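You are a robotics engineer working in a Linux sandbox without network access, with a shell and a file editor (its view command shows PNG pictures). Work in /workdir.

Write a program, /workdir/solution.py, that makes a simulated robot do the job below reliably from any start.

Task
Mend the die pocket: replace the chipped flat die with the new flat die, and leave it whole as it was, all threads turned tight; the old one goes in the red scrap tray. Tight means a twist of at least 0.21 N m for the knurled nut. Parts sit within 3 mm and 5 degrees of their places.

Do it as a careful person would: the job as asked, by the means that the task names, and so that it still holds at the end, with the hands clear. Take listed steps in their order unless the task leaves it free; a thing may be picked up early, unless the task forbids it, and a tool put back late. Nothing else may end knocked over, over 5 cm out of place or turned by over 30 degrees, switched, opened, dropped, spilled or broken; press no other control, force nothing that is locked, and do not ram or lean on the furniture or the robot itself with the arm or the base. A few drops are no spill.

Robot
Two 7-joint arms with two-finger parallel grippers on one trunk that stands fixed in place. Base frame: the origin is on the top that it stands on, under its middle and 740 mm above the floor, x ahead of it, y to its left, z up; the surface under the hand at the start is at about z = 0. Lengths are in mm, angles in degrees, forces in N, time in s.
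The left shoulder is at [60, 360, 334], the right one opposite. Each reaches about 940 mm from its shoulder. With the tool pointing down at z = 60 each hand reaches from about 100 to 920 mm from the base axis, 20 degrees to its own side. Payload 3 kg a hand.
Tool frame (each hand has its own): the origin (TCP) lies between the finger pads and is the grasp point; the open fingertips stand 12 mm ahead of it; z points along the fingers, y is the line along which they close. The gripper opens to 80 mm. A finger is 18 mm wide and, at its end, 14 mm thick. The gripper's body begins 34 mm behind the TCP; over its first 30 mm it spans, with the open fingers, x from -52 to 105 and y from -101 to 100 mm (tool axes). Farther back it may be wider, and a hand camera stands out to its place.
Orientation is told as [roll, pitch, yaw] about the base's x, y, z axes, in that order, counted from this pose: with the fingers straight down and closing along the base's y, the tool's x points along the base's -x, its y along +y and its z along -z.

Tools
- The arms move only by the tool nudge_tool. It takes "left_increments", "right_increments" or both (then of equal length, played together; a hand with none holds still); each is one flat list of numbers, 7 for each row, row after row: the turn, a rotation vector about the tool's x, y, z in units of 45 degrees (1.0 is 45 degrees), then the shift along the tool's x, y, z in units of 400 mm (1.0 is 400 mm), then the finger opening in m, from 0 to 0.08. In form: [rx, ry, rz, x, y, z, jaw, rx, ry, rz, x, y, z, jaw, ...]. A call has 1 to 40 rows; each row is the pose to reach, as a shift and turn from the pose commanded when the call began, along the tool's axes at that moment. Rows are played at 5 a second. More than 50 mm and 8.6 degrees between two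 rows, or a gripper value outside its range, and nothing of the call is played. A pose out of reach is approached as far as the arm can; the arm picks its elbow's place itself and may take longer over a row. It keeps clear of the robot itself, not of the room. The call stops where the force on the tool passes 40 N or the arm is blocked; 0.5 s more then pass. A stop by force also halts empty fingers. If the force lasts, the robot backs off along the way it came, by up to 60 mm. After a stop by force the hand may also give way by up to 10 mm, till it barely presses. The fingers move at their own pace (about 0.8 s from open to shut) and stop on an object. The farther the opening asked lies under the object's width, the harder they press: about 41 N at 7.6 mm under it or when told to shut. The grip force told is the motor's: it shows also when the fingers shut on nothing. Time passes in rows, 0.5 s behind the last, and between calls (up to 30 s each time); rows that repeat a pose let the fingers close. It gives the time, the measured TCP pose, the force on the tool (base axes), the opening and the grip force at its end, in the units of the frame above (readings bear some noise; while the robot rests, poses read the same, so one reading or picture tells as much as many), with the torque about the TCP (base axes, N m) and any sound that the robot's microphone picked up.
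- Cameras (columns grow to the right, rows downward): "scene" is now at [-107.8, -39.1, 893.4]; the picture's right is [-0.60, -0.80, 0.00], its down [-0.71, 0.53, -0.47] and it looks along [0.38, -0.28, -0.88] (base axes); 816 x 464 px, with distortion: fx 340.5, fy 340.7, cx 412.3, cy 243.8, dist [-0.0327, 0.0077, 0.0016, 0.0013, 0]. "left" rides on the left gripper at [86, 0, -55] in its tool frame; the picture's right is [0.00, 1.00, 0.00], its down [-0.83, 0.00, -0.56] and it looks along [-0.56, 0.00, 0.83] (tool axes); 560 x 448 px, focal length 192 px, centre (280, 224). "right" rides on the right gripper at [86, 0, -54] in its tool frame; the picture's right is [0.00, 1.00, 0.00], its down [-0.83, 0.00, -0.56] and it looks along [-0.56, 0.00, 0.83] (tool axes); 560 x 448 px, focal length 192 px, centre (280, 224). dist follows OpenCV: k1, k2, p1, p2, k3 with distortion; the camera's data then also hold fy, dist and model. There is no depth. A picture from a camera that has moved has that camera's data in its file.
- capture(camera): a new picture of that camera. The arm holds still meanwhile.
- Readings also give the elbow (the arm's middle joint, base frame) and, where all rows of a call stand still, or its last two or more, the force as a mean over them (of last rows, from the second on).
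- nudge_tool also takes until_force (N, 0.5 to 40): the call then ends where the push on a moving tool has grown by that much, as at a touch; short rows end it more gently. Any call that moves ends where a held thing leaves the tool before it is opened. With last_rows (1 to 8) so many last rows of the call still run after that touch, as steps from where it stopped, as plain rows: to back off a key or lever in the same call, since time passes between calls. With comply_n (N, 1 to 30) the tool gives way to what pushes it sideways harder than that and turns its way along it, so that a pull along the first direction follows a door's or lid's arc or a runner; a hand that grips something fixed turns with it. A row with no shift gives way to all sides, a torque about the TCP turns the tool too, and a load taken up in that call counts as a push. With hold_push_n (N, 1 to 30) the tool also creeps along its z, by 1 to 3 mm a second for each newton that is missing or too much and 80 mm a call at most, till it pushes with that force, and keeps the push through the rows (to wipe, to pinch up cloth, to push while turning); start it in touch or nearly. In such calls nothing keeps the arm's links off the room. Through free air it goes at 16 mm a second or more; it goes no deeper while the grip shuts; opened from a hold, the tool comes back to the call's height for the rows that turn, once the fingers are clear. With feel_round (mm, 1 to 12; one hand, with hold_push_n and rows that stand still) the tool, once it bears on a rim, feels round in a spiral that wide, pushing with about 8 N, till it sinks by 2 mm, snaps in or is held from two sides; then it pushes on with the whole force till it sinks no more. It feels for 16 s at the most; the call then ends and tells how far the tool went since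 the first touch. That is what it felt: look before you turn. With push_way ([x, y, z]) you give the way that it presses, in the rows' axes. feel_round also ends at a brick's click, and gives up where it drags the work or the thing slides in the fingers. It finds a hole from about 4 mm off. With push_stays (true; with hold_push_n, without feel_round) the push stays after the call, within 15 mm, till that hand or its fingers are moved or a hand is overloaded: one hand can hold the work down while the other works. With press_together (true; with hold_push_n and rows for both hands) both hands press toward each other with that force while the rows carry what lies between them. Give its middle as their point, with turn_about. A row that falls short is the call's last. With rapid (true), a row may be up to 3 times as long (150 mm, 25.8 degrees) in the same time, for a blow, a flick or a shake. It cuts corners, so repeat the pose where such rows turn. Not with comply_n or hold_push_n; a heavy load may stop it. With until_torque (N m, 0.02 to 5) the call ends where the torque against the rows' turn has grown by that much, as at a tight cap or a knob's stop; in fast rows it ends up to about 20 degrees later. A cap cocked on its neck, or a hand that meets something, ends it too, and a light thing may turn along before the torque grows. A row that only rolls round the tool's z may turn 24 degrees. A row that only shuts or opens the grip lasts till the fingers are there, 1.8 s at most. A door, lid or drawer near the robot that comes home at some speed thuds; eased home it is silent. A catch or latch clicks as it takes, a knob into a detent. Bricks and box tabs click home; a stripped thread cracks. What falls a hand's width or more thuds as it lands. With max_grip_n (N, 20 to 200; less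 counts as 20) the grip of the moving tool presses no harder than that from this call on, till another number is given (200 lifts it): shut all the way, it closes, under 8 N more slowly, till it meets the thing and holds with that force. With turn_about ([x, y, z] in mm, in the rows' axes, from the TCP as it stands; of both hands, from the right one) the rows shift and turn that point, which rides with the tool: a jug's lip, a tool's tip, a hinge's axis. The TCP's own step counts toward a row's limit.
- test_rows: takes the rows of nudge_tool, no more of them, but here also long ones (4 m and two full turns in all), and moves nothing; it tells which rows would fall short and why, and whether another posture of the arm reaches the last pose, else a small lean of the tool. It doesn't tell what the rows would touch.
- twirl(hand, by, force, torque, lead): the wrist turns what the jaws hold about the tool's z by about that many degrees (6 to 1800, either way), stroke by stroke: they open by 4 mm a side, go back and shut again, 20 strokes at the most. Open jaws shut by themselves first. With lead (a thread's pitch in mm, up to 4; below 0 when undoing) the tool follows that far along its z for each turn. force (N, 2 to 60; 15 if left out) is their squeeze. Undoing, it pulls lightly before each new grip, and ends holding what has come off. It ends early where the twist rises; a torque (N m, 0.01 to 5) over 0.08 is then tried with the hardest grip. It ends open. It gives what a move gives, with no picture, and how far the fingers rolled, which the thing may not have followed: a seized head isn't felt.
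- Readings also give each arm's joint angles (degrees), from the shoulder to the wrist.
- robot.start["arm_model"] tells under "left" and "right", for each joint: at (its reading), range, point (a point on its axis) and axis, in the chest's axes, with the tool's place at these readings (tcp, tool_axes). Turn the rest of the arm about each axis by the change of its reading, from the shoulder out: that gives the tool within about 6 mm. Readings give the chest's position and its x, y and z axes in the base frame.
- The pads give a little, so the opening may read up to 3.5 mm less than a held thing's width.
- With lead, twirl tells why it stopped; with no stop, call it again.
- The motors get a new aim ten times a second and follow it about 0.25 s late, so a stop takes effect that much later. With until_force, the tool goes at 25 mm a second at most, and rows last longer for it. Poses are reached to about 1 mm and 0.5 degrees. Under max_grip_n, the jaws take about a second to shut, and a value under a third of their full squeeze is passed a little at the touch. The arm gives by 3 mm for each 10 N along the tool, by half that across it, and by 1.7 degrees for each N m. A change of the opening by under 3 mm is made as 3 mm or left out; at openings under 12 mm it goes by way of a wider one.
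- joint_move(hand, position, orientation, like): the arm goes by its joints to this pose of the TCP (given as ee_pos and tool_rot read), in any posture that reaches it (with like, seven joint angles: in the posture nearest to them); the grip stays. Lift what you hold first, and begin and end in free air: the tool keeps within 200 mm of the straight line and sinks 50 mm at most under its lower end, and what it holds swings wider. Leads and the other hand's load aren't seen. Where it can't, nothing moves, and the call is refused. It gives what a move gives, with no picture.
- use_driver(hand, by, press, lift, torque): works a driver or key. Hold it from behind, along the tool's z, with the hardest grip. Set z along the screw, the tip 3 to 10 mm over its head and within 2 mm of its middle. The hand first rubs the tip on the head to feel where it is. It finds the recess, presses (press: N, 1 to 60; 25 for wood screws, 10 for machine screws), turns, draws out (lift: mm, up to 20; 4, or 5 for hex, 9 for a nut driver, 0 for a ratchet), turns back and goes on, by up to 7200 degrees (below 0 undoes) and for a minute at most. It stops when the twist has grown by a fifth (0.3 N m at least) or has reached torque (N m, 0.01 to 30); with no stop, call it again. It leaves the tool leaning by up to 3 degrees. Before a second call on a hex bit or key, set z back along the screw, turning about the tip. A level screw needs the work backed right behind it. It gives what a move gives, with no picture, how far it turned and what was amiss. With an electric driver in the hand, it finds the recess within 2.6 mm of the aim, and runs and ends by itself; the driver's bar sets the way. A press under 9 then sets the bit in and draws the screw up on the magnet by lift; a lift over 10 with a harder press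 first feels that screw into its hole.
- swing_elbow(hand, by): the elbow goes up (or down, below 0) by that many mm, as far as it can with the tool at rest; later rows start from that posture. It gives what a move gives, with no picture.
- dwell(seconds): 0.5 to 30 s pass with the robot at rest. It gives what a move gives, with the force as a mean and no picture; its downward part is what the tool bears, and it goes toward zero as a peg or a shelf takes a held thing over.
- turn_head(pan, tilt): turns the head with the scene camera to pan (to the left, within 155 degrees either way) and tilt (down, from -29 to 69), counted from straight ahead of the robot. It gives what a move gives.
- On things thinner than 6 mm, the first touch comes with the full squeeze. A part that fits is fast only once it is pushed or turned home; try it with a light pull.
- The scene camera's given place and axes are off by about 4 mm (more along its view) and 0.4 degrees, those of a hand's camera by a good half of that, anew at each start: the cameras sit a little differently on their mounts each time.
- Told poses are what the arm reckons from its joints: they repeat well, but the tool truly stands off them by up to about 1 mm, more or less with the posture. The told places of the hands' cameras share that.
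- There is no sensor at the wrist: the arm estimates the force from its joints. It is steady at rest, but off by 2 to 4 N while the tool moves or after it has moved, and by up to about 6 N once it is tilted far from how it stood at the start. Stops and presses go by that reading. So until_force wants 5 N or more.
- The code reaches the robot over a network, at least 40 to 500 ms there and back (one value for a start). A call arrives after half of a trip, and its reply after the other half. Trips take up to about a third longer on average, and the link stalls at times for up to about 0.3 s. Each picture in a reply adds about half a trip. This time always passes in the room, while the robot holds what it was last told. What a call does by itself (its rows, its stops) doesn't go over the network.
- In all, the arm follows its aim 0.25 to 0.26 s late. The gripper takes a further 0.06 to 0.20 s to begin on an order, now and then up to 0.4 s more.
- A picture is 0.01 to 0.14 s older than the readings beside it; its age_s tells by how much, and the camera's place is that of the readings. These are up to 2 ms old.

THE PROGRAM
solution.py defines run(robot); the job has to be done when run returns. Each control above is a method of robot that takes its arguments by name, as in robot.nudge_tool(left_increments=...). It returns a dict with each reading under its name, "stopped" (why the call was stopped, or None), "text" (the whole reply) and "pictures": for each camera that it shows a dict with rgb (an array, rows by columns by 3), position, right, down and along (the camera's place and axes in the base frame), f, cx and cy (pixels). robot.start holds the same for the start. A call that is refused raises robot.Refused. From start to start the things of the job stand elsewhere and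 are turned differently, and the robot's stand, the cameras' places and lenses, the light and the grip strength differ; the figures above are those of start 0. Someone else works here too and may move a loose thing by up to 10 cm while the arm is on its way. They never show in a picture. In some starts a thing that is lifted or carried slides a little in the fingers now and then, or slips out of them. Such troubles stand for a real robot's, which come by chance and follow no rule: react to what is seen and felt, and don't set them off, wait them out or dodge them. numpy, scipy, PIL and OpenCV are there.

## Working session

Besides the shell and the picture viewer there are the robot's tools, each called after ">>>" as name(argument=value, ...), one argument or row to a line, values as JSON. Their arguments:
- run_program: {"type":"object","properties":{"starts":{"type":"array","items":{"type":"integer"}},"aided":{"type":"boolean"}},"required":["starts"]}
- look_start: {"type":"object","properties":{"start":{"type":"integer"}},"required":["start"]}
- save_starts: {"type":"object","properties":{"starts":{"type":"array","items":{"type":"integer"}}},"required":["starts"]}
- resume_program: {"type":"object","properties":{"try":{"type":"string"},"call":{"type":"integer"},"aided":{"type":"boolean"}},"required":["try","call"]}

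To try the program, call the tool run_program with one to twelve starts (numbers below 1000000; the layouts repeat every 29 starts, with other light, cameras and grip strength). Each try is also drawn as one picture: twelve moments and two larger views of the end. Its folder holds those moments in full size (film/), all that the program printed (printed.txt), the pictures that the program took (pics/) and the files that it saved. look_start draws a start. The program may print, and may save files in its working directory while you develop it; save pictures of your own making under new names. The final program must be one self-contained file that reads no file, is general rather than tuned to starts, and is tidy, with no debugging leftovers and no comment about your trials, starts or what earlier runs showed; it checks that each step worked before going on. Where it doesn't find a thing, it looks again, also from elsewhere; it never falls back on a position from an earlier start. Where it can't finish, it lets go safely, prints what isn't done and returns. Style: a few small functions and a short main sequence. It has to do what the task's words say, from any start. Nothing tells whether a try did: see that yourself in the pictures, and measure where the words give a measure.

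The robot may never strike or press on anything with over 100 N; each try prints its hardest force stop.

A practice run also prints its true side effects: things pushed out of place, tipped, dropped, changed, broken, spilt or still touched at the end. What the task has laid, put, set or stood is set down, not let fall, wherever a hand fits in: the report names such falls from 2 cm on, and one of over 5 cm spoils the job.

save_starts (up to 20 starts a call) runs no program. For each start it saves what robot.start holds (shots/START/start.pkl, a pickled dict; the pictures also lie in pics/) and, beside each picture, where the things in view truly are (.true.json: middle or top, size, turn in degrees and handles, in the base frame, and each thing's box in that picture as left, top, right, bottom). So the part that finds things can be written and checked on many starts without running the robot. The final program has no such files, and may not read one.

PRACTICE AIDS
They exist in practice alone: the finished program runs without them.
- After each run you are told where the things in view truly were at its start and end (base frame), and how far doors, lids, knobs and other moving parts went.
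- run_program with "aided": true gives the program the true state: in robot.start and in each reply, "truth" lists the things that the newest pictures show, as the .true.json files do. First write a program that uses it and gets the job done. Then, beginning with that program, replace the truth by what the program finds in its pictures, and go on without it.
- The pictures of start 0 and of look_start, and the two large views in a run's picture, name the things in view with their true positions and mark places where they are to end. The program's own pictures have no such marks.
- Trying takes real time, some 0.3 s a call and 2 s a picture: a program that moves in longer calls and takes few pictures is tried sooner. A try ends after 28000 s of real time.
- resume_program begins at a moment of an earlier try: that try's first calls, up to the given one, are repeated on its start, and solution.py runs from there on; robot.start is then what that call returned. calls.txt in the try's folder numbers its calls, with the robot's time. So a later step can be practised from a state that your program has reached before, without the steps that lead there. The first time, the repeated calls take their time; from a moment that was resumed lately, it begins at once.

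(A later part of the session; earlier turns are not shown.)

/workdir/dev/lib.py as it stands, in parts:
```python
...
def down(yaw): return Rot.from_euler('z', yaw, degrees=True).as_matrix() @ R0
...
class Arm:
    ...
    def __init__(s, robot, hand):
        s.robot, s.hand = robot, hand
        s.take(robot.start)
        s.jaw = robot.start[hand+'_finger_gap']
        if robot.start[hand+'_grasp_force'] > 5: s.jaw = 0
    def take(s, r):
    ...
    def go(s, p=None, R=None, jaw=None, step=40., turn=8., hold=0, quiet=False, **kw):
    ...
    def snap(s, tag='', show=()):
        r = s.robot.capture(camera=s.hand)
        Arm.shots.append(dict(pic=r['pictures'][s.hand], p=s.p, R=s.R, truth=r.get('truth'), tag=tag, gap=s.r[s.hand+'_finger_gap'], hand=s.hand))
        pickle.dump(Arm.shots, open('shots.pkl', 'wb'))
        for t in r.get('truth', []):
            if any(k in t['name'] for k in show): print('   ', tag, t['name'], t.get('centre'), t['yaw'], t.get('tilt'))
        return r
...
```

```bash
cd /workdir; cat runs/007*/printed.txt | sed 's/| joint angles.*//; s/| tool_rot/| rot/; s/wrist_force/F/; s/finger_gap/gap/; s/grasp_force/grip/' | cut -c1-260
```

```text
GO [ 416.9 -310.4  360. ] {} -> clock: 1.0 | ee_pos: [416.3, -310.3, 360.2] | rot: [0.1, 0.0, -0.1] | F: [-0.3, -0.4, -1.4] | moment: [0.02, -0.03, -0.06] | gap: 80.0 | grip: 0.0 
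GO [ 350 -650  360] {} -> clock: 3.4 | ee_pos: [349.8, -650.4, 359.4] | rot: [0.3, 0.2, -45.0] | F: [-0.4, 0.1, 0.0] | moment: [-0.07, -0.07, 0.11] | gap: 80.0 | grip: 0.0 
GO [555.2  71.2 360. ] {} -> clock: 4.4 | ee_pos: [555.3, 71.3, 361.0] | rot: [0.0, -0.1, 0.1] | F: [1.3, -1.4, 1.2] | moment: [0.29, 0.07, -0.03] | gap: 80.0 | grip: 0.1 
GO [ 300 -100  300] {} -> clock: 8.4 | ee_pos: [299.5, -100.2, 299.3] | rot: [0.2, 0.0, -130.5] | F: [2.1, 0.9, 0.8] | moment: [0.04, 0.25, -0.02] | gap: 50.0 | grip: 0.0 
GO [303. -93. 110.] {} -> clock: 10.4 | ee_pos: [302.2, -92.0, 109.9] | rot: [-0.2, -0.4, -169.4] | F: [0.6, -0.5, 2.2] | mean force: [0.75, -0.68, 1.76] | moment: [0.16, 0.12, 0.07] | gap: 50.0 | grip: 0.0 
GO [303. -93.  76.] {} -> clock: 12.0 | ee_pos: [303.2, -93.1, 76.0] | rot: [0.0, 0.1, -169.9] | F: [1.5, -0.9, 2.7] | mean force: [1.5, -0.87, 2.33] | moment: [0.2, 0.19, 0.03] | gap: 50.0 | grip: 0.0 
GO [303.2 -93.1  76. ] {} -> clock: 13.9 | ee_pos: [303.2, -92.8, 75.9] | rot: [-0.1, 0.1, -170.4] | F: [1.5, 2.1, 4.6] | mean force: [1.28, 0.73, 4.31] | moment: [0.24, 0.16, -0.09] | gap: 27.0 | grip: 35.0 
ROWS 40 {} wall 7.9 -> clock: 24.9 | ee_pos: [303.1, -92.9, 77.1] | rot: [-0.1, 0.2, -170.4] | F: [0.4, 2.6, 1.4] | mean force: [0.56, 1.33, 1.02] | moment: [0.13, 0.03, -0.11] | gap: 26.8 | grip: 35.7 
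    tw die pocket [319.0, -126.0, 37.0] -40.0 0
    tw knurled nut [304.0, -93.0, 71.0] -36.0 0
    tw knurled nut [354.0, -135.0, 70.0] -40.0 0
ROWS 40 {} wall 7.9 -> clock: 35.7 | ee_pos: [303.3, -93.0, 78.6] | rot: [-0.1, 0.3, -170.1] | F: [1.2, 1.2, 2.2] | mean force: [1.0, -0.66, 2.04] | moment: [0.15, 0.09, -0.03] | gap: 26.8 | grip: 36.0 
    tw die pocket [319.0, -126.0, 37.0] -40.0 0
    tw knurled nut [304.0, -93.0, 72.0] -35.0 0
    tw knurled nut [354.0, -135.0, 70.0] -40.0 0
ROWS 40 {} wall 7.3 -> clock: 46.4 | ee_pos: [303.7, -92.9, 79.6] | rot: [0.0, 0.3, -170.2] | F: [0.5, 2.0, 2.7] | mean force: [0.47, -0.46, 2.29] | moment: [0.17, -0.04, -0.03] | gap: 26.8 | grip: 35.7 
    tw die pocket [319.0, -126.0, 37.0] -40.0 0
    tw knurled nut [304.0, -93.0, 74.0] -34.0 0
    tw knurled nut [354.0, -135.0, 70.0] -40.0 0
ROWS 40 {} wall 6.9 -> clock: 57.2 | ee_pos: [303.2, -92.7, 80.6] | rot: [0.0, 0.4, -170.0] | F: [-0.2, 0.3, 1.8] | mean force: [0.42, 0.33, 1.62] | moment: [0.17, 0.02, 0.01] | gap: 26.8 | grip: 36.0 
    tw die pocket [319.0, -126.0, 37.0] -40.0 0
    tw knurled nut [304.0, -93.0, 75.0] -34.0 0
    tw knurled nut [354.0, -135.0, 70.0] -40.0 0
ROWS 40 {} wall 7.9 -> clock: 68.3 | ee_pos: [302.8, -93.0, 82.1] | rot: [-0.1, 0.5, -170.3] | F: [1.9, -2.4, 3.1] | mean force: [1.67, -1.52, 2.85] | moment: [0.24, 0.17, -0.05] | gap: 26.8 | grip: 34.9 
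    tw die pocket [319.0, -126.0, 37.0] -40.0 0
    tw knurled nut [304.0, -93.0, 76.0] -33.0 0
    tw knurled nut [354.0, -135.0, 70.0] -40.0 0
ROWS 40 {} wall 6.8 -> clock: 78.9 | ee_pos: [302.9, -93.1, 83.3] | rot: [0.3, 0.2, -170.2] | F: [1.0, -0.8, 1.7] | mean force: [0.93, -0.58, 1.53] | moment: [0.11, 0.15, 0.05] | gap: 26.8 | grip: 35.9 
    tw die pocket [319.0, -126.0, 37.0] -40.0 0
    tw knurled nut [303.0, -93.0, 78.0] -33.0 0
    tw knurled nut [354.0, -135.0, 70.0] -40.0 0
ROWS 40 {} wall 6.1 -> clock: 89.2 | ee_pos: [303.4, -93.4, 84.5] | rot: [0.1, 0.2, -170.3] | F: [-0.4, -0.3, 2.7] | mean force: [0.06, -0.12, 2.42] | moment: [0.16, -0.11, -0.01] | gap: 26.8 | grip: 35.6 
    tw die pocket [319.0, -126.0, 37.0] -40.0 0
    tw knurled nut [303.0, -93.0, 77.0] -33.0 0
    tw knurled nut [354.0, -135.0, 70.0] -40.0 0
GO [303.4 -93.4  87.5] {'until_force': 8} -> clock: 90.5 | ee_pos: [303.4, -93.3, 86.9] | rot: [0.1, 0.1, -170.3] | F: [0.5, -1.2, 1.3] | mean force: [0.57, -1.11, 1.37] | moment: [0.13, 0.06, -0.07] | gap: 26.8 | grip: 35.8 
GO [303.4 -93.3  98.9] {'until_force': 8} -> clock: 92.0 | ee_pos: [303.4, -93.3, 99.2] | rot: [0.1, 0.1, -170.3] | F: [1.8, 0.5, -0.2] | mean force: [1.67, 0.55, -0.22] | moment: [0.01, 0.19, -0.03] | gap: 26.8 | grip: 35.5 
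    nut up die pocket [319.0, -126.0, 37.0] -40.0 0
    nut up knurled nut [303.0, -93.0, 92.0] -33.0 0
    nut up knurled nut [354.0, -135.0, 70.0] -40.0 0
GO [303.4 -93.3 110. ] {} -> clock: 93.0 | ee_pos: [303.0, -93.0, 109.9] | rot: [0.1, 0.1, -170.3] | F: [1.5, -2.1, 1.3] | moment: [0.24, 0.05, -0.13] | gap: 26.8 | grip: 35.7 
GO [200  60 110] {} -> clock: 94.7 | ee_pos: [199.6, 60.0, 110.3] | rot: [-0.1, 0.1, -129.9] | F: [0.9, -0.9, -0.7] | moment: [0.27, 0.08, -0.05] | gap: 26.6 | grip: 35.1 
GO [200  60  25] {} -> clock: 95.9 | ee_pos: [200.0, 58.9, 25.4] | rot: [0.1, -0.1, -130.0] | F: [0.3, 0.5, 1.5] | moment: [0.0, -0.01, 0.07] | gap: 26.6 | grip: 35.2 
    nut low knurled nut [200.0, 59.0, 16.0] 6.0 0
    nut low knurled nut [354.0, -135.0, 70.0] -40.0 0
GO [200  60   8] {'until_force': 6} -> clock: 97.5 | ee_pos: [199.8, 60.4, 17.6] | rot: [0.0, 0.0, -129.9] | F: [0.7, 0.3, 0.8] | moment: [0.08, 0.0, 0.05] | gap: 26.6 | grip: 35.3 
GO [199.8  60.4  17.6] {} -> clock: 98.7 | ee_pos: [199.8, 60.4, 17.5] | rot: [0.0, 0.0, -129.9] | F: [0.5, -0.2, 1.7] | mean force: [0.48, -0.24, 1.84] | moment: [0.13, -0.01, 0.02] | gap: 44.6 | grip: 0.1 
GO [200  60  40] {} -> clock: 99.7 | ee_pos: [200.9, 59.8, 39.9] | rot: [0.1, 0.0, -129.9] | F: [0.4, -1.0, 0.3] | moment: [0.06, 0.03, 0.0] | gap: 44.6 | grip: 0.1 
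    nut parked knurled nut [200.0, 60.0, 8.0] 6.0 0
    nut parked knurled nut [354.0, -135.0, 70.0] -40.0 0
GO [200  60 120] {} -> clock: 101.2 | ee_pos: [199.0, 59.8, 119.7] | rot: [0.0, 0.0, -129.9] | F: [1.1, 0.3, 0.7] | moment: [0.02, 0.03, -0.18] | gap: 44.6 | grip: 0.0 
    nut parked knurled nut [200.0, 60.0, 8.0] 6.0 0
    nut parked knurled nut [354.0, -135.0, 70.0] -40.0 0
GO [ 354. -135.  110.] {} -> clock: 103.7 | ee_pos: [354.5, -135.0, 110.8] | rot: [0.2, 0.1, -170.0] | F: [0.1, -0.7, 1.1] | mean force: [0.93, -0.77, 1.18] | moment: [0.16, 0.09, -0.04] | gap: 49.6 | grip: 0.0 
GO [ 354. -135.   76.] {} -> clock: 105.3 | ee_pos: [353.8, -135.0, 75.9] | rot: [0.2, 0.1, -170.0] | F: [0.8, -0.2, 1.0] | mean force: [0.82, -0.29, 1.31] | moment: [0.08, 0.12, -0.04] | gap: 49.6 | grip: 0.1 
GO [ 353.8 -135.    75.9] {} -> clock: 107.2 | ee_pos: [353.6, -135.2, 75.8] | rot: [-0.3, 0.2, -170.0] | F: [-0.2, -0.7, 2.2] | mean force: [-0.19, -0.82, 1.91] | moment: [0.17, 0.02, -0.07] | gap: 27.0 | grip: 35.2 
ROWS 40 {} wall 7.3 -> clock: 118.0 | ee_pos: [354.1, -135.1, 77.1] | rot: [-0.1, -0.1, -170.3] | F: [-0.1, -0.6, 2.1] | mean force: [0.33, -0.95, 2.15] | moment: [0.06, 0.0, -0.06] | gap: 26.8 | grip: 35.6 
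    tw die pocket [319.0, -126.0, 37.0] -40.0 0
    tw knurled nut [200.0, 60.0, 8.0] 6.0 0
    tw knurled nut [354.0, -135.0, 71.0] -37.0 0
ROWS 40 {} wall 6.7 -> clock: 128.9 | ee_pos: [353.6, -135.2, 78.6] | rot: [-0.2, 0.2, -170.1] | F: [0.4, 0.7, 1.4] | mean force: [0.65, 0.74, 1.6] | moment: [0.01, 0.02, -0.04] | gap: 26.8 | grip: 35.8 
    tw die pocket [319.0, -126.0, 37.0] -40.0 0
    tw knurled nut [200.0, 60.0, 8.0] 6.0 0
    tw knurled nut [354.0, -135.0, 72.0] -36.0 0
ROWS 40 {} wall 6.6 -> clock: 140.2 | ee_pos: [353.5, -135.1, 79.9] | rot: [-0.4, -0.2, -170.1] | F: [0.2, -0.3, 2.0] | mean force: [0.33, -0.48, 1.98] | moment: [0.0, 0.05, 0.0] | gap: 26.8 | grip: 35.7 
    tw die pocket [319.0, -126.0, 37.0] -40.0 0
    tw knurled nut [200.0, 60.0, 8.0] 6.0 0
    tw knurled nut [354.0, -135.0, 74.0] -35.0 0
ROWS 40 {} wall 6.3 -> clock: 150.7 | ee_pos: [354.0, -135.2, 80.9] | rot: [-0.2, 0.2, -170.1] | F: [1.0, -0.6, 2.0] | mean force: [0.97, -0.46, 2.01] | moment: [0.24, 0.0, -0.1] | gap: 26.8 | grip: 35.7 
    tw die pocket [319.0, -126.0, 37.0] -40.0 0
    tw knurled nut [200.0, 60.0, 8.0] 6.0 0
    tw knurled nut [354.0, -135.0, 75.0] -33.0 0
ROWS 40 {} wall 6.8 -> clock: 161.6 | ee_pos: [354.1, -135.0, 82.3] | rot: [0.1, 0.1, -170.2] | F: [1.2, -0.5, 1.3] | mean force: [1.28, -0.68, 1.54] | moment: [0.14, -0.01, 0.06] | gap: 26.8 | grip: 35.9 
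    tw die pocket [319.0, -126.0, 37.0] -40.0 0
    tw knurled nut [200.0, 60.0, 8.0] 6.0 0
    tw knurled nut [354.0, -135.0, 76.0] -33.0 0
ROWS 40 {} wall 6.2 -> clock: 172.3 | ee_pos: [354.1, -134.7, 83.1] | rot: [0.0, 0.1, -169.9] | F: [1.7, -0.2, 1.4] | mean force: [1.77, -0.27, 1.62] | moment: [0.14, 0.15, 0.06] | gap: 26.8 | grip: 35.5 
    tw die pocket [319.0, -126.0, 37.0] -40.0 0
    tw knurled nut [200.0, 60.0, 8.0] 6.0 0
    tw knurled nut [354.0, -135.0, 77.0] -33.0 0
ROWS 40 {} wall 5.7 -> clock: 182.6 | ee_pos: [353.7, -135.1, 83.5] | rot: [-0.4, 0.0, -170.2] | F: [0.2, -1.6, 2.3] | mean force: [0.17, -1.32, 1.94] | moment: [0.16, -0.06, 0.07] | gap: 26.8 | grip: 35.5 
    tw die pocket [319.0, -126.0, 37.0] -40.0 0
    tw knurled nut [200.0, 60.0, 8.0] 6.0 0
    tw knurled nut [354.0, -135.0, 77.0] -33.0 0
GO [ 353.7 -135.1   86.5] {'until_force': 8} -> clock: 183.9 | ee_pos: [353.4, -135.1, 86.7] | rot: [-0.4, 0.0, -170.2] | F: [1.1, -0.8, 0.2] | mean force: [1.05, -0.68, 0.42] | moment: [0.13, 0.01, -0.03] | gap: 26.8 | grip: 35.2 
GO [ 353.4 -135.1   98.7] {'until_force': 8} -> clock: 185.5 | ee_pos: [354.1, -135.6, 98.7] | rot: [-0.4, 0.0, -170.2] | F: [1.3, 0.0, 1.1] | mean force: [1.3, -0.07, 1.06] | moment: [0.01, 0.11, -0.04] | gap: 26.8 | grip: 36.1 
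    nut up die pocket [319.0, -126.0, 37.0] -40.0 0
    nut up knurled nut [200.0, 60.0, 8.0] 6.0 0
    nut up knurled nut [355.0, -135.0, 93.0] -33.0 0
GO [ 354.1 -135.6  110. ] {} -> clock: 186.5 | ee_pos: [354.0, -135.0, 110.7] | rot: [-0.3, 0.0, -170.2] | F: [1.4, -1.1, 0.1] | moment: [0.25, 0.08, -0.03] | gap: 26.8 | grip: 35.6 
GO [200   0 110] {} -> clock: 188.2 | ee_pos: [199.5, -0.3, 109.0] | rot: [0.2, 0.2, -129.8] | F: [1.7, -0.6, 1.2] | moment: [0.17, 0.08, -0.08] | gap: 26.8 | grip: 35.3 
GO [200   0  25] {} -> clock: 189.4 | ee_pos: [199.8, 0.1, 24.9] | rot: [-0.1, -0.4, -129.9] | F: [2.4, -0.2, 3.1] | moment: [0.06, 0.24, -0.04] | gap: 26.8 | grip: 35.9 
    nut low knurled nut [200.0, 60.0, 8.0] 6.0 0
    nut low knurled nut [201.0, 1.0, 19.0] 7.0 0
GO [200   0   8] {'until_force': 6} -> clock: 191.3 | ee_pos: [199.9, -1.0, 14.0] | rot: [-0.1, -0.3, -129.9] | F: [0.8, -0.7, 1.6] | moment: [0.18, 0.05, -0.01] | gap: 26.8 | grip: 35.2 
GO [199.9  -1.   14. ] {} -> clock: 192.7 | ee_pos: [199.9, -1.0, 13.9] | rot: [-0.1, -0.3, -129.9] | F: [0.8, -0.6, 1.9] | mean force: [0.78, -0.59, 2.06] | moment: [0.18, 0.05, -0.01] | gap: 44.6 | grip: 0.2 
GO [200   0  40] {} -> clock: 193.7 | ee_pos: [199.8, 0.3, 39.8] | rot: [-0.1, -0.3, -129.9] | F: [1.6, -1.2, 0.6] | moment: [0.24, 0.16, 0.01] | gap: 44.6 | grip: 0.1 
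    nut parked knurled nut [200.0, 60.0, 8.0] 6.0 0
    nut parked knurled nut [201.0, 0.0, 8.0] 7.0 0
GO [200   0 120] {} -> clock: 195.3 | ee_pos: [199.7, 0.4, 120.9] | rot: [-0.1, -0.4, -129.9] | F: [2.3, -0.7, 2.3] | moment: [0.07, 0.24, -0.04] | gap: 44.6 | grip: 0.1 
    nut parked knurled nut [200.0, 60.0, 8.0] 6.0 0
    nut parked knurled nut [201.0, 0.0, 8.0] 7.0 0
```

```bash
cd /workdir; cat > dev/short.sh <<'EOF'
#!/bin/bash
cat $1/printed.txt | sed 's/| joint angles: \[[^]]*\]//; s/| [a-z]* joints allow a turn[^]]*\]//; s/| tool_rot/| rot/; s/wrist_force/F/; s/finger_gap/gap/; s/grasp_force/grip/; s/clock: /t/; s/ee_pos: //; s/mean force/Fm/; s/; the commanded pose now lies.*//' | cut -c1-${2:-280}
EOF
chmod +x dev/short.sh
cat > solution.py <<'EOF'
import sys; sys.path.insert(0, '/workdir/dev')
from lib import *
def run(robot):
    L = Arm(robot, 'left')
    yaw = -40; c = np.array([318.6, -126, 0]); ex = np.array([np.cos(np.radians(yaw)), np.sin(np.radians(yaw)), 0]); ey = np.cross([0, 0, 1], ex); Z = np.array([0, 0, 1.])
    for dy in (-180, -90, 0, 90):
        L.go(c+100*Z, down(yaw+dy-1e-3*np.sign(dy))); L.snap('no nuts')
    park = [(130, 30), (130, -50)]
    L.go(c+100*Z, down(yaw-60))
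    for k, sx in enumerate((-33, 33)):
        p = c+sx*ex+16.5*ey
        L.go(p+100*Z, down(yaw-90), jaw=45, hold=1)
        L.go(p+63*Z, hold=1, step=15); L.snap('clamp at', ['clamp'])
        L.go(jaw=18, hold=1); L.snap('clamp shut', ['clamp'])
        L.go(p+100*Z, hold=1, step=5, until_force=10); L.snap('clamp up', ['clamp'])
        L.go([*park[k], 100], down(-130)); L.go([*park[k], 22], down(-130))
        L.go([*park[k], 8], step=3, until_force=6)
        L.go(jaw=45, hold=1)
        L.go([*park[k], 40], hold=1); L.snap('clamp parked', ['clamp'])
        L.go([*park[k], 120], hold=1); L.snap('clamp parked')
    for dy in (-180, -90, 0):
        L.go(c+100*Z, down(yaw+dy-1e-3*np.sign(dy))); L.snap('no clamps')
    p = c-6*ey
    L.go(p+100*Z, down(yaw), jaw=45, hold=1)
    L.go(p+46*Z, hold=1, step=15); L.snap('die at', ['chipped'])
    L.go(jaw=10, hold=1); L.snap('die shut', ['chipped'])
    L.go(p+70*Z, hold=1, step=5, until_force=20); L.snap('die up', ['chipped'])
    L.go(p+130*Z, hold=1); L.snap('die up', ['chipped'])
    L.go([400, 130, 130], down(-90)); L.go([400, 130, 45], down(-90)); L.snap('die in tray', ['chipped'])
    L.go([400, 130, 25], step=3, until_force=6)
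    L.go(jaw=45, hold=1)
    L.go([400, 130, 130], hold=1); L.snap('die in tray', ['chipped'])
    for dy in (-180, -135, -90, -45, 0, 45, 90):
        L.go(c+100*Z, down(yaw+dy-1e-3*np.sign(dy))); L.snap('bare')
    L.go(c+150*Z, down(-51))
    L.go([320, -303, 150], down(-51)); L.snap('new')
    L.go([320, -303, 80], down(-51)); L.snap('new')
    L.go([320, -303, 120], down(-51-45)); L.snap('new')
    L.go([320, -303, 120], down(-51-90)); L.snap('new')
    L.go([320, -303, 120], down(-51-135)); L.snap('new')
EOF
```

```text
(no output)
```

>>> resume_program(
  try="runs/007_start2",
  call=64,
  aided=true,
)

```text
start 2: the program ran to its end; ended at 297 s after 86 calls; force stops 0; side effects: none; picture: runs/008_start2/film.png
truly, at the start (base frame, mm): die pocket middle [318.0, -126.0, 37.0], turned -40.0 degrees; flat die middle [320.0, -303.0, 17.0], turned 129.0 degrees; die clamp middle [304.0, -92.0, 56.0], turned -40.0 degrees; die clamp middle [355.0, -134.0, 56.0], turned -40.0 degrees; knurled nut middle [303.0, -93.0, 70.0], turned -40.0 degrees; knurled nut middle [354.0, -135.0, 70.0], turned -40.0 degrees; chipped flat die middle [315.0, -131.0, 33.0], turned -40.0 degrees; red scrap tray top [400.0, 130.0, 4.0], turned -90.0 degrees; leaflet middle [631.0, -172.0, 133.0], turned -94.0 degrees; scrap tray middle [400.0, 130.0, 15.0], turned -90.0 degrees; job card middle [660.0, 320.0, 0.0], turned -103.0 degrees
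truly, at the end (base frame, mm): die pocket middle [319.0, -126.0, 37.0], turned -40.0 degrees; flat die middle [320.0, -303.0, 17.0], turned 129.0 degrees; die clamp middle [130.0, 30.0, 6.0], turned -40.0 degrees; die clamp middle [424.0, -71.0, 6.0], turned -35.0 degrees; knurled nut middle [200.0, 60.0, 8.0], turned 6.0 degrees; knurled nut middle [201.0, 0.0, 8.0], turned 7.0 degrees; leaflet middle [631.0, -172.0, 133.0], turned -94.0 degrees
| moment: [0.03, 0.05, -0.06] | finger_gap: 44.8 | grasp_force: 0.1 | joint angles: [86.3, 24.5, -23.3, 126.4, 17.5, 32.4, 55.1] | left joints allow a turn about the tool's z of: [310.0, -90.0]
GO [ 318.6 -126.   100. ] {} -> clock: 284.6 | ee_pos: [319.1, -125.5, 99.5] | tool_rot: [-0.1, 0.3, 50.1] | wrist_force: [0.2, 0.8, 1.8] | moment: [-0.01, 0.03, -0.02] | finger_gap: 44.8 | grasp_force: 0.1 | joint angles: [93.1, 25.9, -30.0, 126.4, 24.1, 33.0, 95.2] | left joints allow a turn about the tool's z of: [360.0, -40.0]
GO [ 318.6 -126.   150. ] {} -> clock: 287.9 | ee_pos: [318.9, -125.5, 150.5] | tool_rot: [0.2, 0.0, -51.5] | wrist_force: [0.7, 0.5, 2.0] | moment: [-0.09, 0.02, -0.07] | finger_gap: 44.8 | grasp_force: 0.1 | joint angles: [77.7, 16.5, -15.6, 127.2, 7.0, 37.1, 5.6] | left joints allow a turn about the tool's z of: [260.0, -140.0]
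GO [ 320 -303  150] {} -> clock: 289.4 | ee_pos: [320.0, -303.4, 149.9] | tool_rot: [0.1, 0.4, -50.8] | wrist_force: [1.4, -0.4, 1.7] | moment: [0.01, 0.21, 0.09] | finger_gap: 44.8 | grasp_force: 0.0 | joint angles: [78.3, 41.3, -12.3, 85.8, 9.9, 54.3, 12.3] | left joints allow a turn about the tool's z of: [240.0, -40.0]
GO [ 320 -303   80] {} -> clock: 290.6 | ee_pos: [320.6, -303.9, 80.8] | tool_rot: [0.0, -0.4, -50.8] | wrist_force: [0.5, -0.3, 3.3] | moment: [0.11, 0.07, 0.13] | finger_gap: 44.8 | grasp_force: 0.0 | joint angles: [78.5, 47.7, -12.2, 86.0, 12.2, 47.2, 11.2] | left joints allow a turn about the tool's z of: [250.0, -60.0]
GO [ 320 -303  120] {} -> clock: 292.5 | ee_pos: [320.0, -302.6, 119.8] | tool_rot: [0.1, -0.2, -96.4] | wrist_force: [1.5, -1.2, 1.2] | moment: [0.16, 0.06, -0.04] | finger_gap: 44.8 | grasp_force: 0.0 | joint angles: [71.1, 42.9, -3.1, 87.0, 2.9, 49.9, -29.4] | left joints allow a turn about the tool's z of: [200.0, -80.0]
GO [ 320 -303  120] {} -> clock: 294.6 | ee_pos: [320.8, -302.1, 119.1] | tool_rot: [-0.4, -0.3, -140.9] | wrist_force: [0.3, -0.1, 0.6] | moment: [0.03, -0.02, -0.02] | finger_gap: 44.8 | grasp_force: 0.2 | joint angles: [64.8, 43.3, 4.5, 86.4, -3.5, 50.7, -70.6] | left joints allow a turn about the tool's z of: [160.0, -120.0]
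GO [ 320 -303  120] {} -> clock: 296.5 | ee_pos: [319.7, -303.9, 120.1] | tool_rot: [-0.1, 0.3, 174.0] | wrist_force: [-0.2, 0.4, 2.5] | moment: [0.04, -0.03, 0.02] | finger_gap: 44.8 | grasp_force: 0.0 | joint angles: [59.4, 43.8, 11.6, 86.2, -10.7, 51.0, -111.4] | left joints allow a turn about the tool's z of: [110.0, -150.0]
```

```bash
cd /workdir; dev/short.sh runs/008* 230
```

```text
GO [ 318.6 -126.   100. ] {} -> t198.4 | [319.0, -126.4, 99.0] | rot: [-0.3, -0.1, 139.4] | F: [0.7, 0.8, 2.4] | moment: [-0.08, 0.14, 0.04] | gap: 44.6 | grip: 0.1  
GO [ 318.6 -126.   100. ] {} -> t201.5 | [318.0, -126.2, 100.6] | rot: [0.2, -0.6, -129.4] | F: [0.8, -0.9, 1.5] | moment: [0.07, 0.06, -0.04] | gap: 44.6 | grip: 0.1  
GO [ 318.6 -126.   100. ] {} -> t204.6 | [319.0, -125.9, 100.2] | rot: [0.3, 0.2, -40.0] | F: [0.7, -0.8, 1.9] | moment: [0.1, 0.01, 0.01] | gap: 44.6 | grip: 0.0  
GO [ 318.6 -126.   100. ] {} -> t207.7 | [318.0, -126.3, 99.7] | rot: [0.1, 0.0, 50.0] | F: [-0.1, -1.6, 1.6] | moment: [0.22, -0.06, 0.0] | gap: 44.6 | grip: 0.0  
GO [ 318.6 -126.   100. ] {} -> t212.2 | [319.4, -125.5, 100.4] | rot: [0.4, 0.0, -100.3] | F: [0.5, -0.6, 1.6] | moment: [0.06, 0.13, -0.02] | gap: 44.6 | grip: 0.1  
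GO [303.9 -92.1 100. ] {} -> t213.8 | [302.8, -92.6, 99.8] | rot: [0.0, -0.2, -130.1] | F: [1.6, -0.6, 1.6] | moment: [0.09, 0.11, -0.04] | gap: 44.6 | grip: 0.0  
GO [303.9 -92.1  63. ] {} -> t215.2 | [304.4, -92.1, 63.0] | rot: [-0.1, -0.2, -130.0] | F: [0.8, -1.1, 3.2] | moment: [0.3, 0.09, -0.06] | gap: 44.6 | grip: 0.0  
    clamp at die clamp [304.0, -92.0, 56.0] -40.0 0
    clamp at die clamp [355.0, -134.0, 56.0] -40.0 0
GO [304.4 -92.1  63. ] {} -> t216.7 | [304.4, -92.0, 63.1] | rot: [0.0, -0.2, -130.0] | F: [0.8, -1.1, 3.2] | Fm: [0.77, -1.09, 3.25] | moment: [0.28, 0.1, -0.06] | gap: 25.8 | grip: 29.2  
    clamp shut die clamp [304.0, -92.0, 56.0] -40.0 0
    clamp shut die clamp [355.0, -134.0, 56.0] -40.0 0
GO [303.9 -92.1 100. ] {'until_force': 10} -> t219.2 | [304.0, -92.2, 100.1] | rot: [-0.1, -0.2, -130.0] | F: [0.5, -0.9, -0.3] | moment: [0.09, 0.02, -0.15] | gap: 25.8 | grip: 29.2  
    clamp up die clamp [304.0, -92.0, 93.0] -40.0 0
    clamp up die clamp [355.0, -134.0, 56.0] -40.0 0
GO [130  30 100] {} -> t221.3 | [129.6, 29.5, 99.6] | rot: [-0.1, -0.2, -130.0] | F: [2.9, -0.6, 1.3] | moment: [0.08, 0.25, 0.02] | gap: 25.8 | grip: 28.8  
GO [130  30  22] {} -> t222.3 | [130.1, 30.2, 22.8] | rot: [0.1, 0.1, -129.9] | F: [2.5, -0.4, 2.4] | moment: [0.12, 0.32, 0.03] | gap: 25.8 | grip: 29.1  
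GO [130  30   8] {'until_force': 6} -> t223.8 | [130.3, 30.7, 12.9] | rot: [0.0, 0.1, -129.9] | F: [1.8, 1.1, 4.5] | moment: [-0.06, 0.14, 0.04] | gap: 25.8 | grip: 29.3   | stopped in row 5 (left hand): the force on the tool chan
GO [130.3  30.7  12.9] {} -> t225.0 | [130.3, 30.7, 12.8] | rot: [0.0, 0.1, -129.9] | F: [1.6, 0.1, 2.7] | Fm: [1.59, 0.19, 2.82] | moment: [-0.04, 0.08, 0.05] | gap: 44.8 | grip: 0.0  
GO [130  30  40] {} -> t226.0 | [129.6, 29.4, 40.0] | rot: [0.0, 0.1, -129.9] | F: [1.5, -0.3, 1.4] | moment: [0.06, 0.08, 0.04] | gap: 44.8 | grip: 0.1  
    clamp parked die clamp [130.0, 30.0, 6.0] -40.0 0
    clamp parked die clamp [355.0, -134.0, 56.0] -40.0 0
GO [130  30 120] {} -> t227.5 | [130.3, 30.3, 120.2] | rot: [0.0, 0.1, -129.8] | F: [1.2, 0.2, 0.5] | moment: [0.06, 0.12, -0.04] | gap: 44.8 | grip: 0.1  
GO [ 354.5 -134.6  100. ] {} -> t229.8 | [354.4, -134.7, 100.0] | rot: [-0.1, 0.1, -129.9] | F: [1.6, -1.0, 0.9] | moment: [0.09, 0.26, 0.03] | gap: 44.8 | grip: 0.1  
GO [ 354.5 -134.6   63. ] {} -> t231.2 | [354.4, -134.7, 63.5] | rot: [0.0, 0.1, -129.9] | F: [0.8, -1.4, 3.0] | moment: [0.24, 0.03, 0.04] | gap: 44.8 | grip: 0.0  
    clamp at die clamp [130.0, 30.0, 6.0] -40.0 0
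    clamp at die clamp [355.0, -134.0, 56.0] -40.0 0
GO [ 354.4 -134.7   63.5] {} -> t233.2 | [354.4, -134.6, 63.6] | rot: [0.0, 0.1, -129.9] | F: [0.6, -0.8, 2.8] | Fm: [0.69, -0.9, 2.87] | moment: [0.15, 0.02, 0.03] | gap: 25.5 | grip: 36.0  
    clamp shut die clamp [130.0, 30.0, 6.0] -40.0 0
    clamp shut die clamp [355.0, -134.0, 56.0] -40.0 0
GO [ 354.5 -134.6  100. ] {'until_force': 10} -> t235.0 | [354.8, -135.1, 91.1] | rot: [0.0, 0.1, -129.9] | F: [0.9, 0.4, 0.5] | moment: [0.02, -0.03, -0.1] | gap: 15.6 | grip: 0.0   | stopped in row 7 (left hand): the held thing 
    clamp up die clamp [130.0, 30.0, 6.0] -40.0 0
    clamp up die clamp [355.0, -135.0, 56.0] -39.0 0
GO [130 -50 100] {} -> t237.2 | [129.5, -49.6, 99.3] | rot: [0.2, 0.2, -129.8] | F: [2.6, -2.1, 1.5] | moment: [0.25, 0.23, 0.04] | gap: 18.6 | grip: 0.0  
GO [130 -50  22] {} -> t238.2 | [130.1, -50.0, 22.1] | rot: [-0.3, -0.3, -130.5] | F: [1.6, 0.0, 1.5] | moment: [0.04, 0.22, 0.07] | gap: 18.6 | grip: 0.0  
GO [130 -50   8] {'until_force': 6} -> t239.6 | [130.1, -50.6, 15.2] | rot: [-0.2, -0.3, -130.4] | F: [1.8, -0.3, 3.5] | moment: [0.09, 0.16, 0.03] | gap: 18.6 | grip: 0.0  | left hand out of reach, approached as far as the arm ca
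GO [130.1 -50.6  15.2] {} -> t241.0 | [130.1, -50.5, 15.2] | rot: [-0.3, -0.3, -130.4] | F: [1.8, -0.3, 3.4] | Fm: [1.83, -0.23, 3.48] | moment: [0.09, 0.16, 0.04] | gap: 44.6 | grip: 0.1  
GO [130 -50  40] {} -> t242.0 | [130.2, -50.7, 39.9] | rot: [-0.2, -0.4, -130.4] | F: [1.3, 0.9, 1.2] | moment: [-0.04, 0.07, 0.02] | gap: 44.6 | grip: 0.1  
    clamp parked die clamp [130.0, 30.0, 6.0] -40.0 0
    clamp parked die clamp [355.0, -135.0, 56.0] -39.0 0
GO [130 -50 120] {} -> t243.5 | [129.2, -49.4, 119.6] | rot: [-0.3, -0.4, -130.4] | F: [1.2, 0.0, 0.3] | moment: [-0.02, 0.14, 0.04] | gap: 44.6 | grip: 0.0  
GO [ 318.6 -126.   100. ] {} -> t246.6 | [319.5, -125.9, 101.1] | rot: [-0.1, -0.1, 140.1] | F: [0.2, -0.9, 2.0] | moment: [-0.01, -0.05, -0.07] | gap: 44.6 | grip: 0.1  
GO [ 318.6 -126.   100. ] {} -> t249.7 | [317.9, -125.7, 100.4] | rot: [0.0, 0.2, -129.8] | F: [1.9, 0.6, 1.0] | moment: [-0.08, 0.21, -0.1] | gap: 44.6 | grip: 0.1  
GO [ 318.6 -126.   100. ] {} -> t252.8 | [318.8, -125.6, 99.7] | rot: [0.0, -0.1, -39.8] | F: [0.9, -1.1, 3.1] | moment: [0.08, 0.04, -0.07] | gap: 44.6 | grip: 0.1  
GO [ 314.7 -130.6  100. ] {} -> t253.9 | [314.8, -131.1, 99.6] | rot: [0.0, -0.1, -40.1] | F: [1.0, -0.1, 2.2] | moment: [0.04, 0.16, 0.03] | gap: 44.6 | grip: 0.1  
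GO [ 314.7 -130.6   46. ] {} -> t255.5 | [314.9, -130.2, 46.1] | rot: [0.0, -0.1, -40.1] | F: [1.1, -1.0, 2.1] | moment: [0.14, -0.04, -0.05] | gap: 44.6 | grip: 0.0  
    die at chipped flat die [315.0, -131.0, 33.0] -40.0 0
GO [ 314.9 -130.2   46.1] {} -> t257.4 | [314.7, -130.3, 46.1] | rot: [0.1, -0.1, -40.1] | F: [-0.4, 0.1, 5.1] | Fm: [0.86, -1.13, 2.36] | moment: [0.23, 0.13, -0.14] | gap: 19.9 | grip: 35.9  
    die shut chipped flat die [315.0, -131.0, 33.0] -40.0 0
GO [ 314.7 -130.6   70. ] {'until_force': 20} -> t259.4 | [314.3, -130.6, 70.6] | rot: [0.0, 0.0, -40.1] | F: [1.4, -0.7, -6.3] | moment: [0.1, 0.16, -0.04] | gap: 19.9 | grip: 36.1  
    die up chipped flat die [315.0, -131.0, 57.0] -40.0 0
GO [ 314.7 -130.6  130. ] {} -> t260.7 | [314.8, -130.3, 129.6] | rot: [0.1, -0.1, -40.1] | F: [-0.1, -1.0, -3.0] | moment: [0.12, 0.0, -0.08] | gap: 19.9 | grip: 36.8  
    die up chipped flat die [315.0, -131.0, 117.0] -40.0 0
GO [400 130 130] {} -> t262.8 | [401.3, 130.1, 128.9] | rot: [0.1, 0.0, -90.3] | F: [0.9, -1.7, -3.2] | moment: [0.28, 0.06, 0.04] | gap: 19.9 | grip: 36.5  
GO [400 130  45] {} -> t264.0 | [399.8, 129.1, 45.5] | rot: [0.0, -0.1, -89.6] | F: [0.6, -0.7, -3.1] | moment: [0.01, -0.02, 0.0] | gap: 19.9 | grip: 36.9  
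    die in tray chipped flat die [400.0, 129.0, 32.0] -90.0 0
GO [400 130  25] {'until_force': 6} -> t265.8 | [399.8, 129.8, 34.0] | rot: [0.0, -0.1, -89.7] | F: [0.7, -0.1, -1.1] | moment: [0.05, 0.01, 0.03] | gap: 19.9 | grip: 35.6   | stopped in row 6 (left hand): the force on the tool ch
GO [399.8 129.8  34. ] {} -> t267.2 | [399.8, 129.8, 34.0] | rot: [0.0, -0.1, -89.7] | F: [1.0, -0.6, 2.7] | Fm: [0.86, -0.43, 2.32] | moment: [0.06, 0.02, 0.01] | gap: 44.8 | grip: 0.0  
GO [400 130 130] {} -> t268.6 | [399.6, 129.7, 130.0] | rot: [0.0, -0.1, -89.7] | F: [1.4, -0.4, -0.5] | moment: [0.14, 0.12, -0.03] | gap: 44.8 | grip: 0.0  
    die in tray chipped flat die [400.0, 129.0, 21.0] -90.0 0
GO [ 318.6 -126.   100. ] {} -> t272.7 | [318.4, -125.8, 100.4] | rot: [-0.1, -0.3, 139.6] | F: [0.8, 0.4, 2.6] | moment: [0.02, 0.04, -0.09] | gap: 44.8 | grip: 0.0  
GO [ 318.6 -126.   100. ] {} -> t274.8 | [318.6, -126.2, 100.6] | rot: [0.5, -0.2, -174.5] | F: [0.2, -1.8, 1.1] | moment: [0.12, 0.01, -0.02] | gap: 44.8 | grip: 0.1  
GO [ 318.6 -126.   100. ] {} -> t276.7 | [318.8, -125.5, 99.9] | rot: [0.0, 0.2, -130.1] | F: [1.3, 0.4, 2.8] | moment: [-0.03, -0.02, -0.06] | gap: 44.8 | grip: 0.1  
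GO [ 318.6 -126.   100. ] {} -> t278.6 | [318.3, -126.5, 99.8] | rot: [-0.1, 0.1, -85.1] | F: [0.2, 2.1, 1.6] | moment: [-0.14, -0.05, 0.08] | gap: 44.8 | grip: 0.0  
GO [ 318.6 -126.   100. ] {} -> t280.6 | [318.8, -125.5, 99.9] | rot: [0.0, -0.3, -40.2] | F: [1.1, 0.3, 1.4] | moment: [0.05, 0.02, -0.03] | gap: 44.8 | grip: 0.0  
GO [ 318.6 -126.   100. ] {} -> t282.6 | [318.1, -126.8, 99.8] | rot: [0.3, 0.0, 5.2] | F: [0.9, 0.1, 2.9] | moment: [0.03, 0.05, -0.06] | gap: 44.8 | grip: 0.1  
GO [ 318.6 -126.   100. ] {} -> t284.6 | [319.1, -125.5, 99.5] | rot: [-0.1, 0.3, 50.1] | F: [0.2, 0.8, 1.8] | moment: [-0.01, 0.03, -0.02] | gap: 44.8 | grip: 0.1  
GO [ 318.6 -126.   150. ] {} -> t287.9 | [318.9, -125.5, 150.5] | rot: [0.2, 0.0, -51.5] | F: [0.7, 0.5, 2.0] | moment: [-0.09, 0.02, -0.07] | gap: 44.8 | grip: 0.1  
GO [ 320 -303  150] {} -> t289.4 | [320.0, -303.4, 149.9] | rot: [0.1, 0.4, -50.8] | F: [1.4, -0.4, 1.7] | moment: [0.01, 0.21, 0.09] | gap: 44.8 | grip: 0.0  
GO [ 320 -303   80] {} -> t290.6 | [320.6, -303.9, 80.8] | rot: [0.0, -0.4, -50.8] | F: [0.5, -0.3, 3.3] | moment: [0.11, 0.07, 0.13] | gap: 44.8 | grip: 0.0  
GO [ 320 -303  120] {} -> t292.5 | [320.0, -302.6, 119.8] | rot: [0.1, -0.2, -96.4] | F: [1.5, -1.2, 1.2] | moment: [0.16, 0.06, -0.04] | gap: 44.8 | grip: 0.0  
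GO [ 320 -303  120] {} -> t294.6 | [320.8, -302.1, 119.1] | rot: [-0.4, -0.3, -140.9] | F: [0.3, -0.1, 0.6] | moment: [0.03, -0.02, -0.02] | gap: 44.8 | grip: 0.2  
GO [ 320 -303  120] {} -> t296.5 | [319.7, -303.9, 120.1] | rot: [-0.1, 0.3, 174.0] | F: [-0.2, 0.4, 2.5] | moment: [0.04, -0.03, 0.02] | gap: 44.8 | grip: 0.0  
```

```bash
cd /workdir; grep -o "stopped in.*\|left hand out of reach.*\|heard.*\|sound.*" runs/008*/printed.txt; cat > dev/sheet.py <<'EOF'
import pickle,sys,numpy as np,cv2
def sheet(ims, cols, out):
    while len(ims)%cols: ims.append(np.zeros_like(ims[0]))
    m=np.vstack([np.hstack(ims[i:i+cols]) for i in range(0,len(ims),cols)])
    cv2.imwrite(out,m[...,::-1])
if __name__=='__main__':
    S=pickle.load(open(sys.argv[1]+'/shots.pkl','rb'))
    if len(sys.argv)==2:
        for i,s in enumerate(S): print(i,s.get('tag'),end='; ')
        sys.exit()
    idx=[int(i) for i in sys.argv[2].split(',')]
    x0,y0,x1,y1=[int(i) for i in sys.argv[3].split(',')]
    z=float(sys.argv[4]); ims=[]
    for i in idx:
        im=cv2.resize(S[i]['pic']['rgb'][y0:y1,x0:x1],None,fx=z,fy=z,interpolation=cv2.INTER_CUBIC)
        cv2.putText(im,f"{i} {S[i].get('tag')}",(5,20),0,.6,(255,255,0),2); ims.append(im)
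    sheet(ims,int(sys.argv[5]),sys.argv[6] if len(sys.argv)>6 else 'dev/m0.png')
EOF
python3 dev/sheet.py runs/008*; python3 dev/sheet.py runs/008* 4,5,6,7,11,18,19,20,21 140,170,420,400 1.9 3
```

```text
stopped in row 5 (left hand): the force on the tool changed by as much as was asked; the commanded pose now lies on the row's line, as far along as the tool got
stopped in row 7 (left hand): the held thing left the tool; the commanded pose is now the measured one
left hand out of reach, approached as far as the arm can: row 4 (row 4: the arm would meet the robot's body; short by 4.0 mm and 0.0 degrees) | left joints allow a turn about the tool's z of: [140.0, 0.0]
stopped in row 6 (left hand): the force on the tool changed by as much as was asked; the commanded pose now lies on the row's line, as far along as the tool got
0 no nuts; 1 no nuts; 2 no nuts; 3 no nuts; 4 clamp at; 5 clamp shut; 6 clamp up; 7 clamp parked; 8 clamp parked; 9 clamp at; 10 clamp shut; 11 clamp up; 12 clamp parked; 13 clamp parked; 14 no clamps; 15 no clamps; 16 no clamps; 17 die at; 18 die shut; 19 die up; 20 die up; 21 die in tray; 22 die in tray; 23 bare; 24 bare; 25 bare; 26 bare; 27 bare; 28 bare; 29 bare; 30 new; 31 new; 32 new; 33 new; 34 new; 
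```

View /workdir/dev/m0.png

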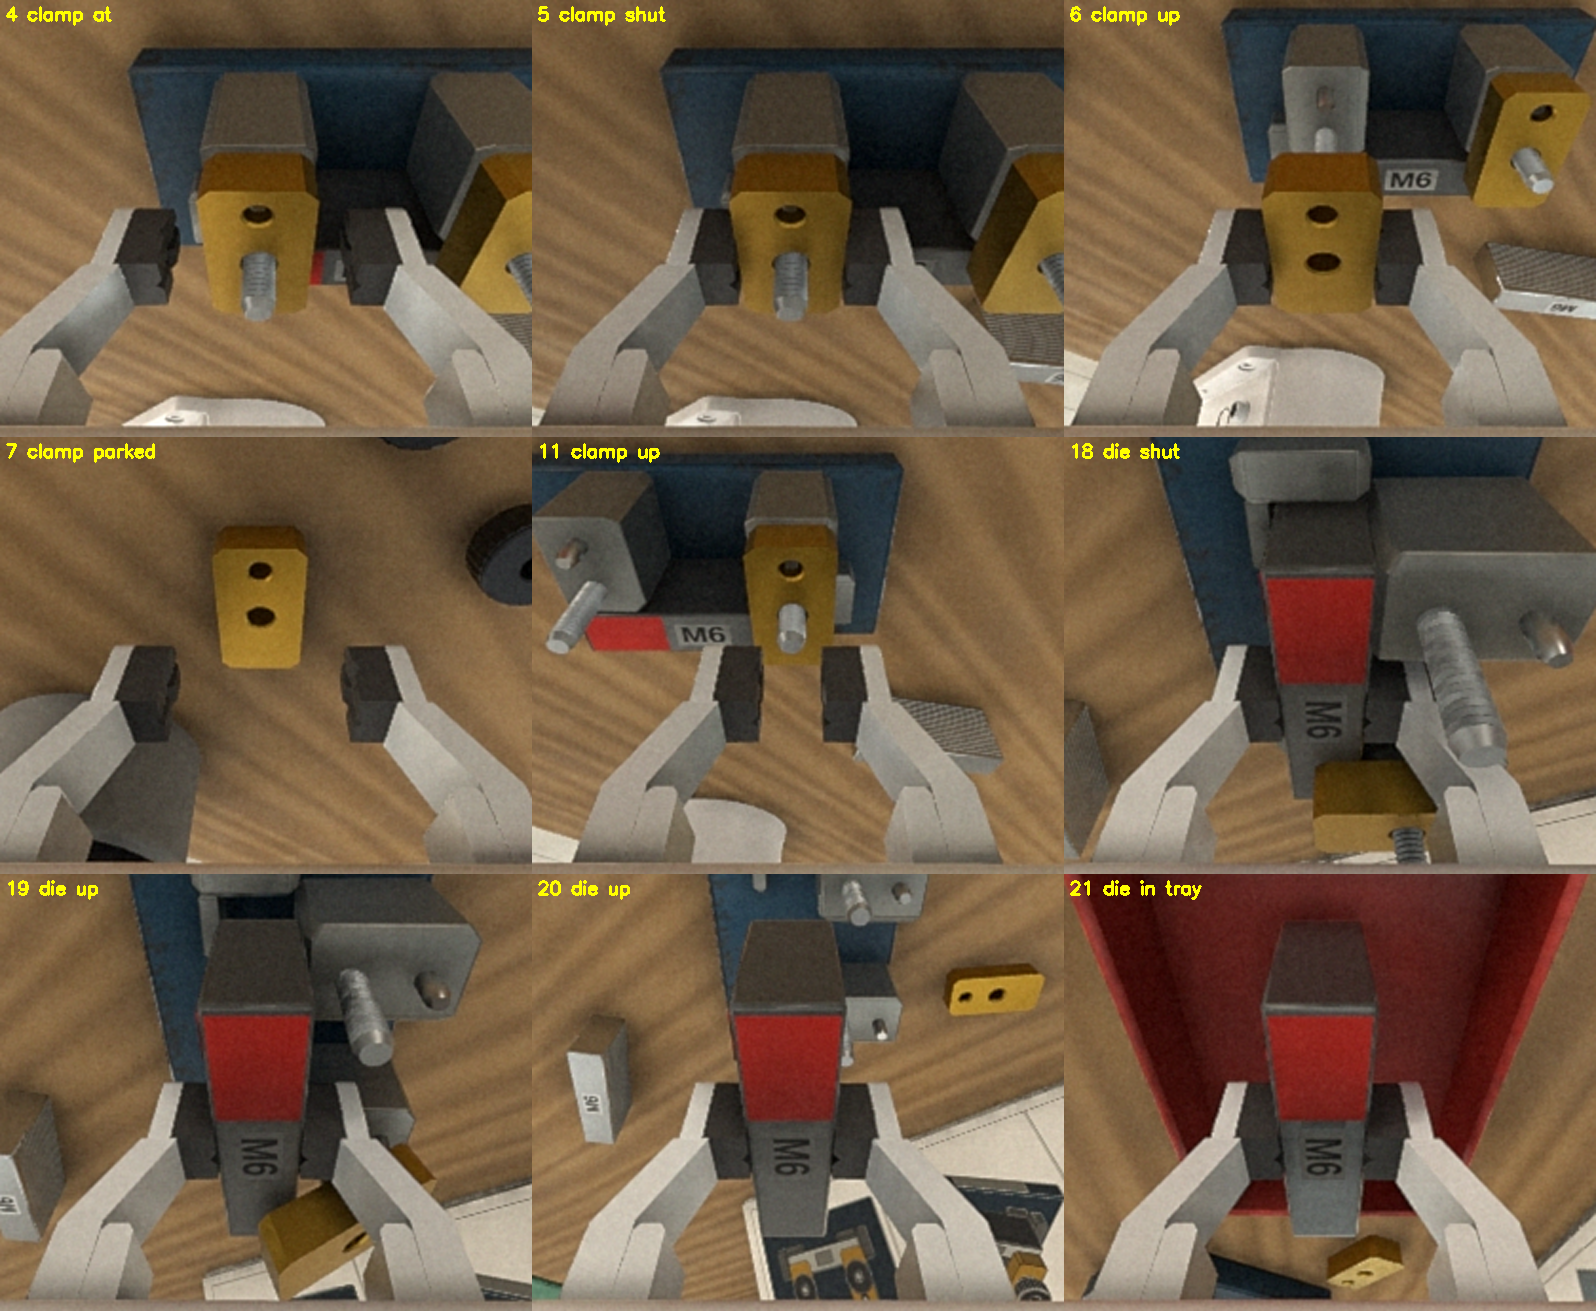

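```bash
cd /workdir; python3 dev/sheet.py runs/008* 23,24,25,27,28,29 150,90,410,320 2.3 3;  python3 dev/sheet.py runs/008* 30,31,32,33,34,22 180,110,380,300 2.8 3 dev/m1.png
```

```text
(no output)
```

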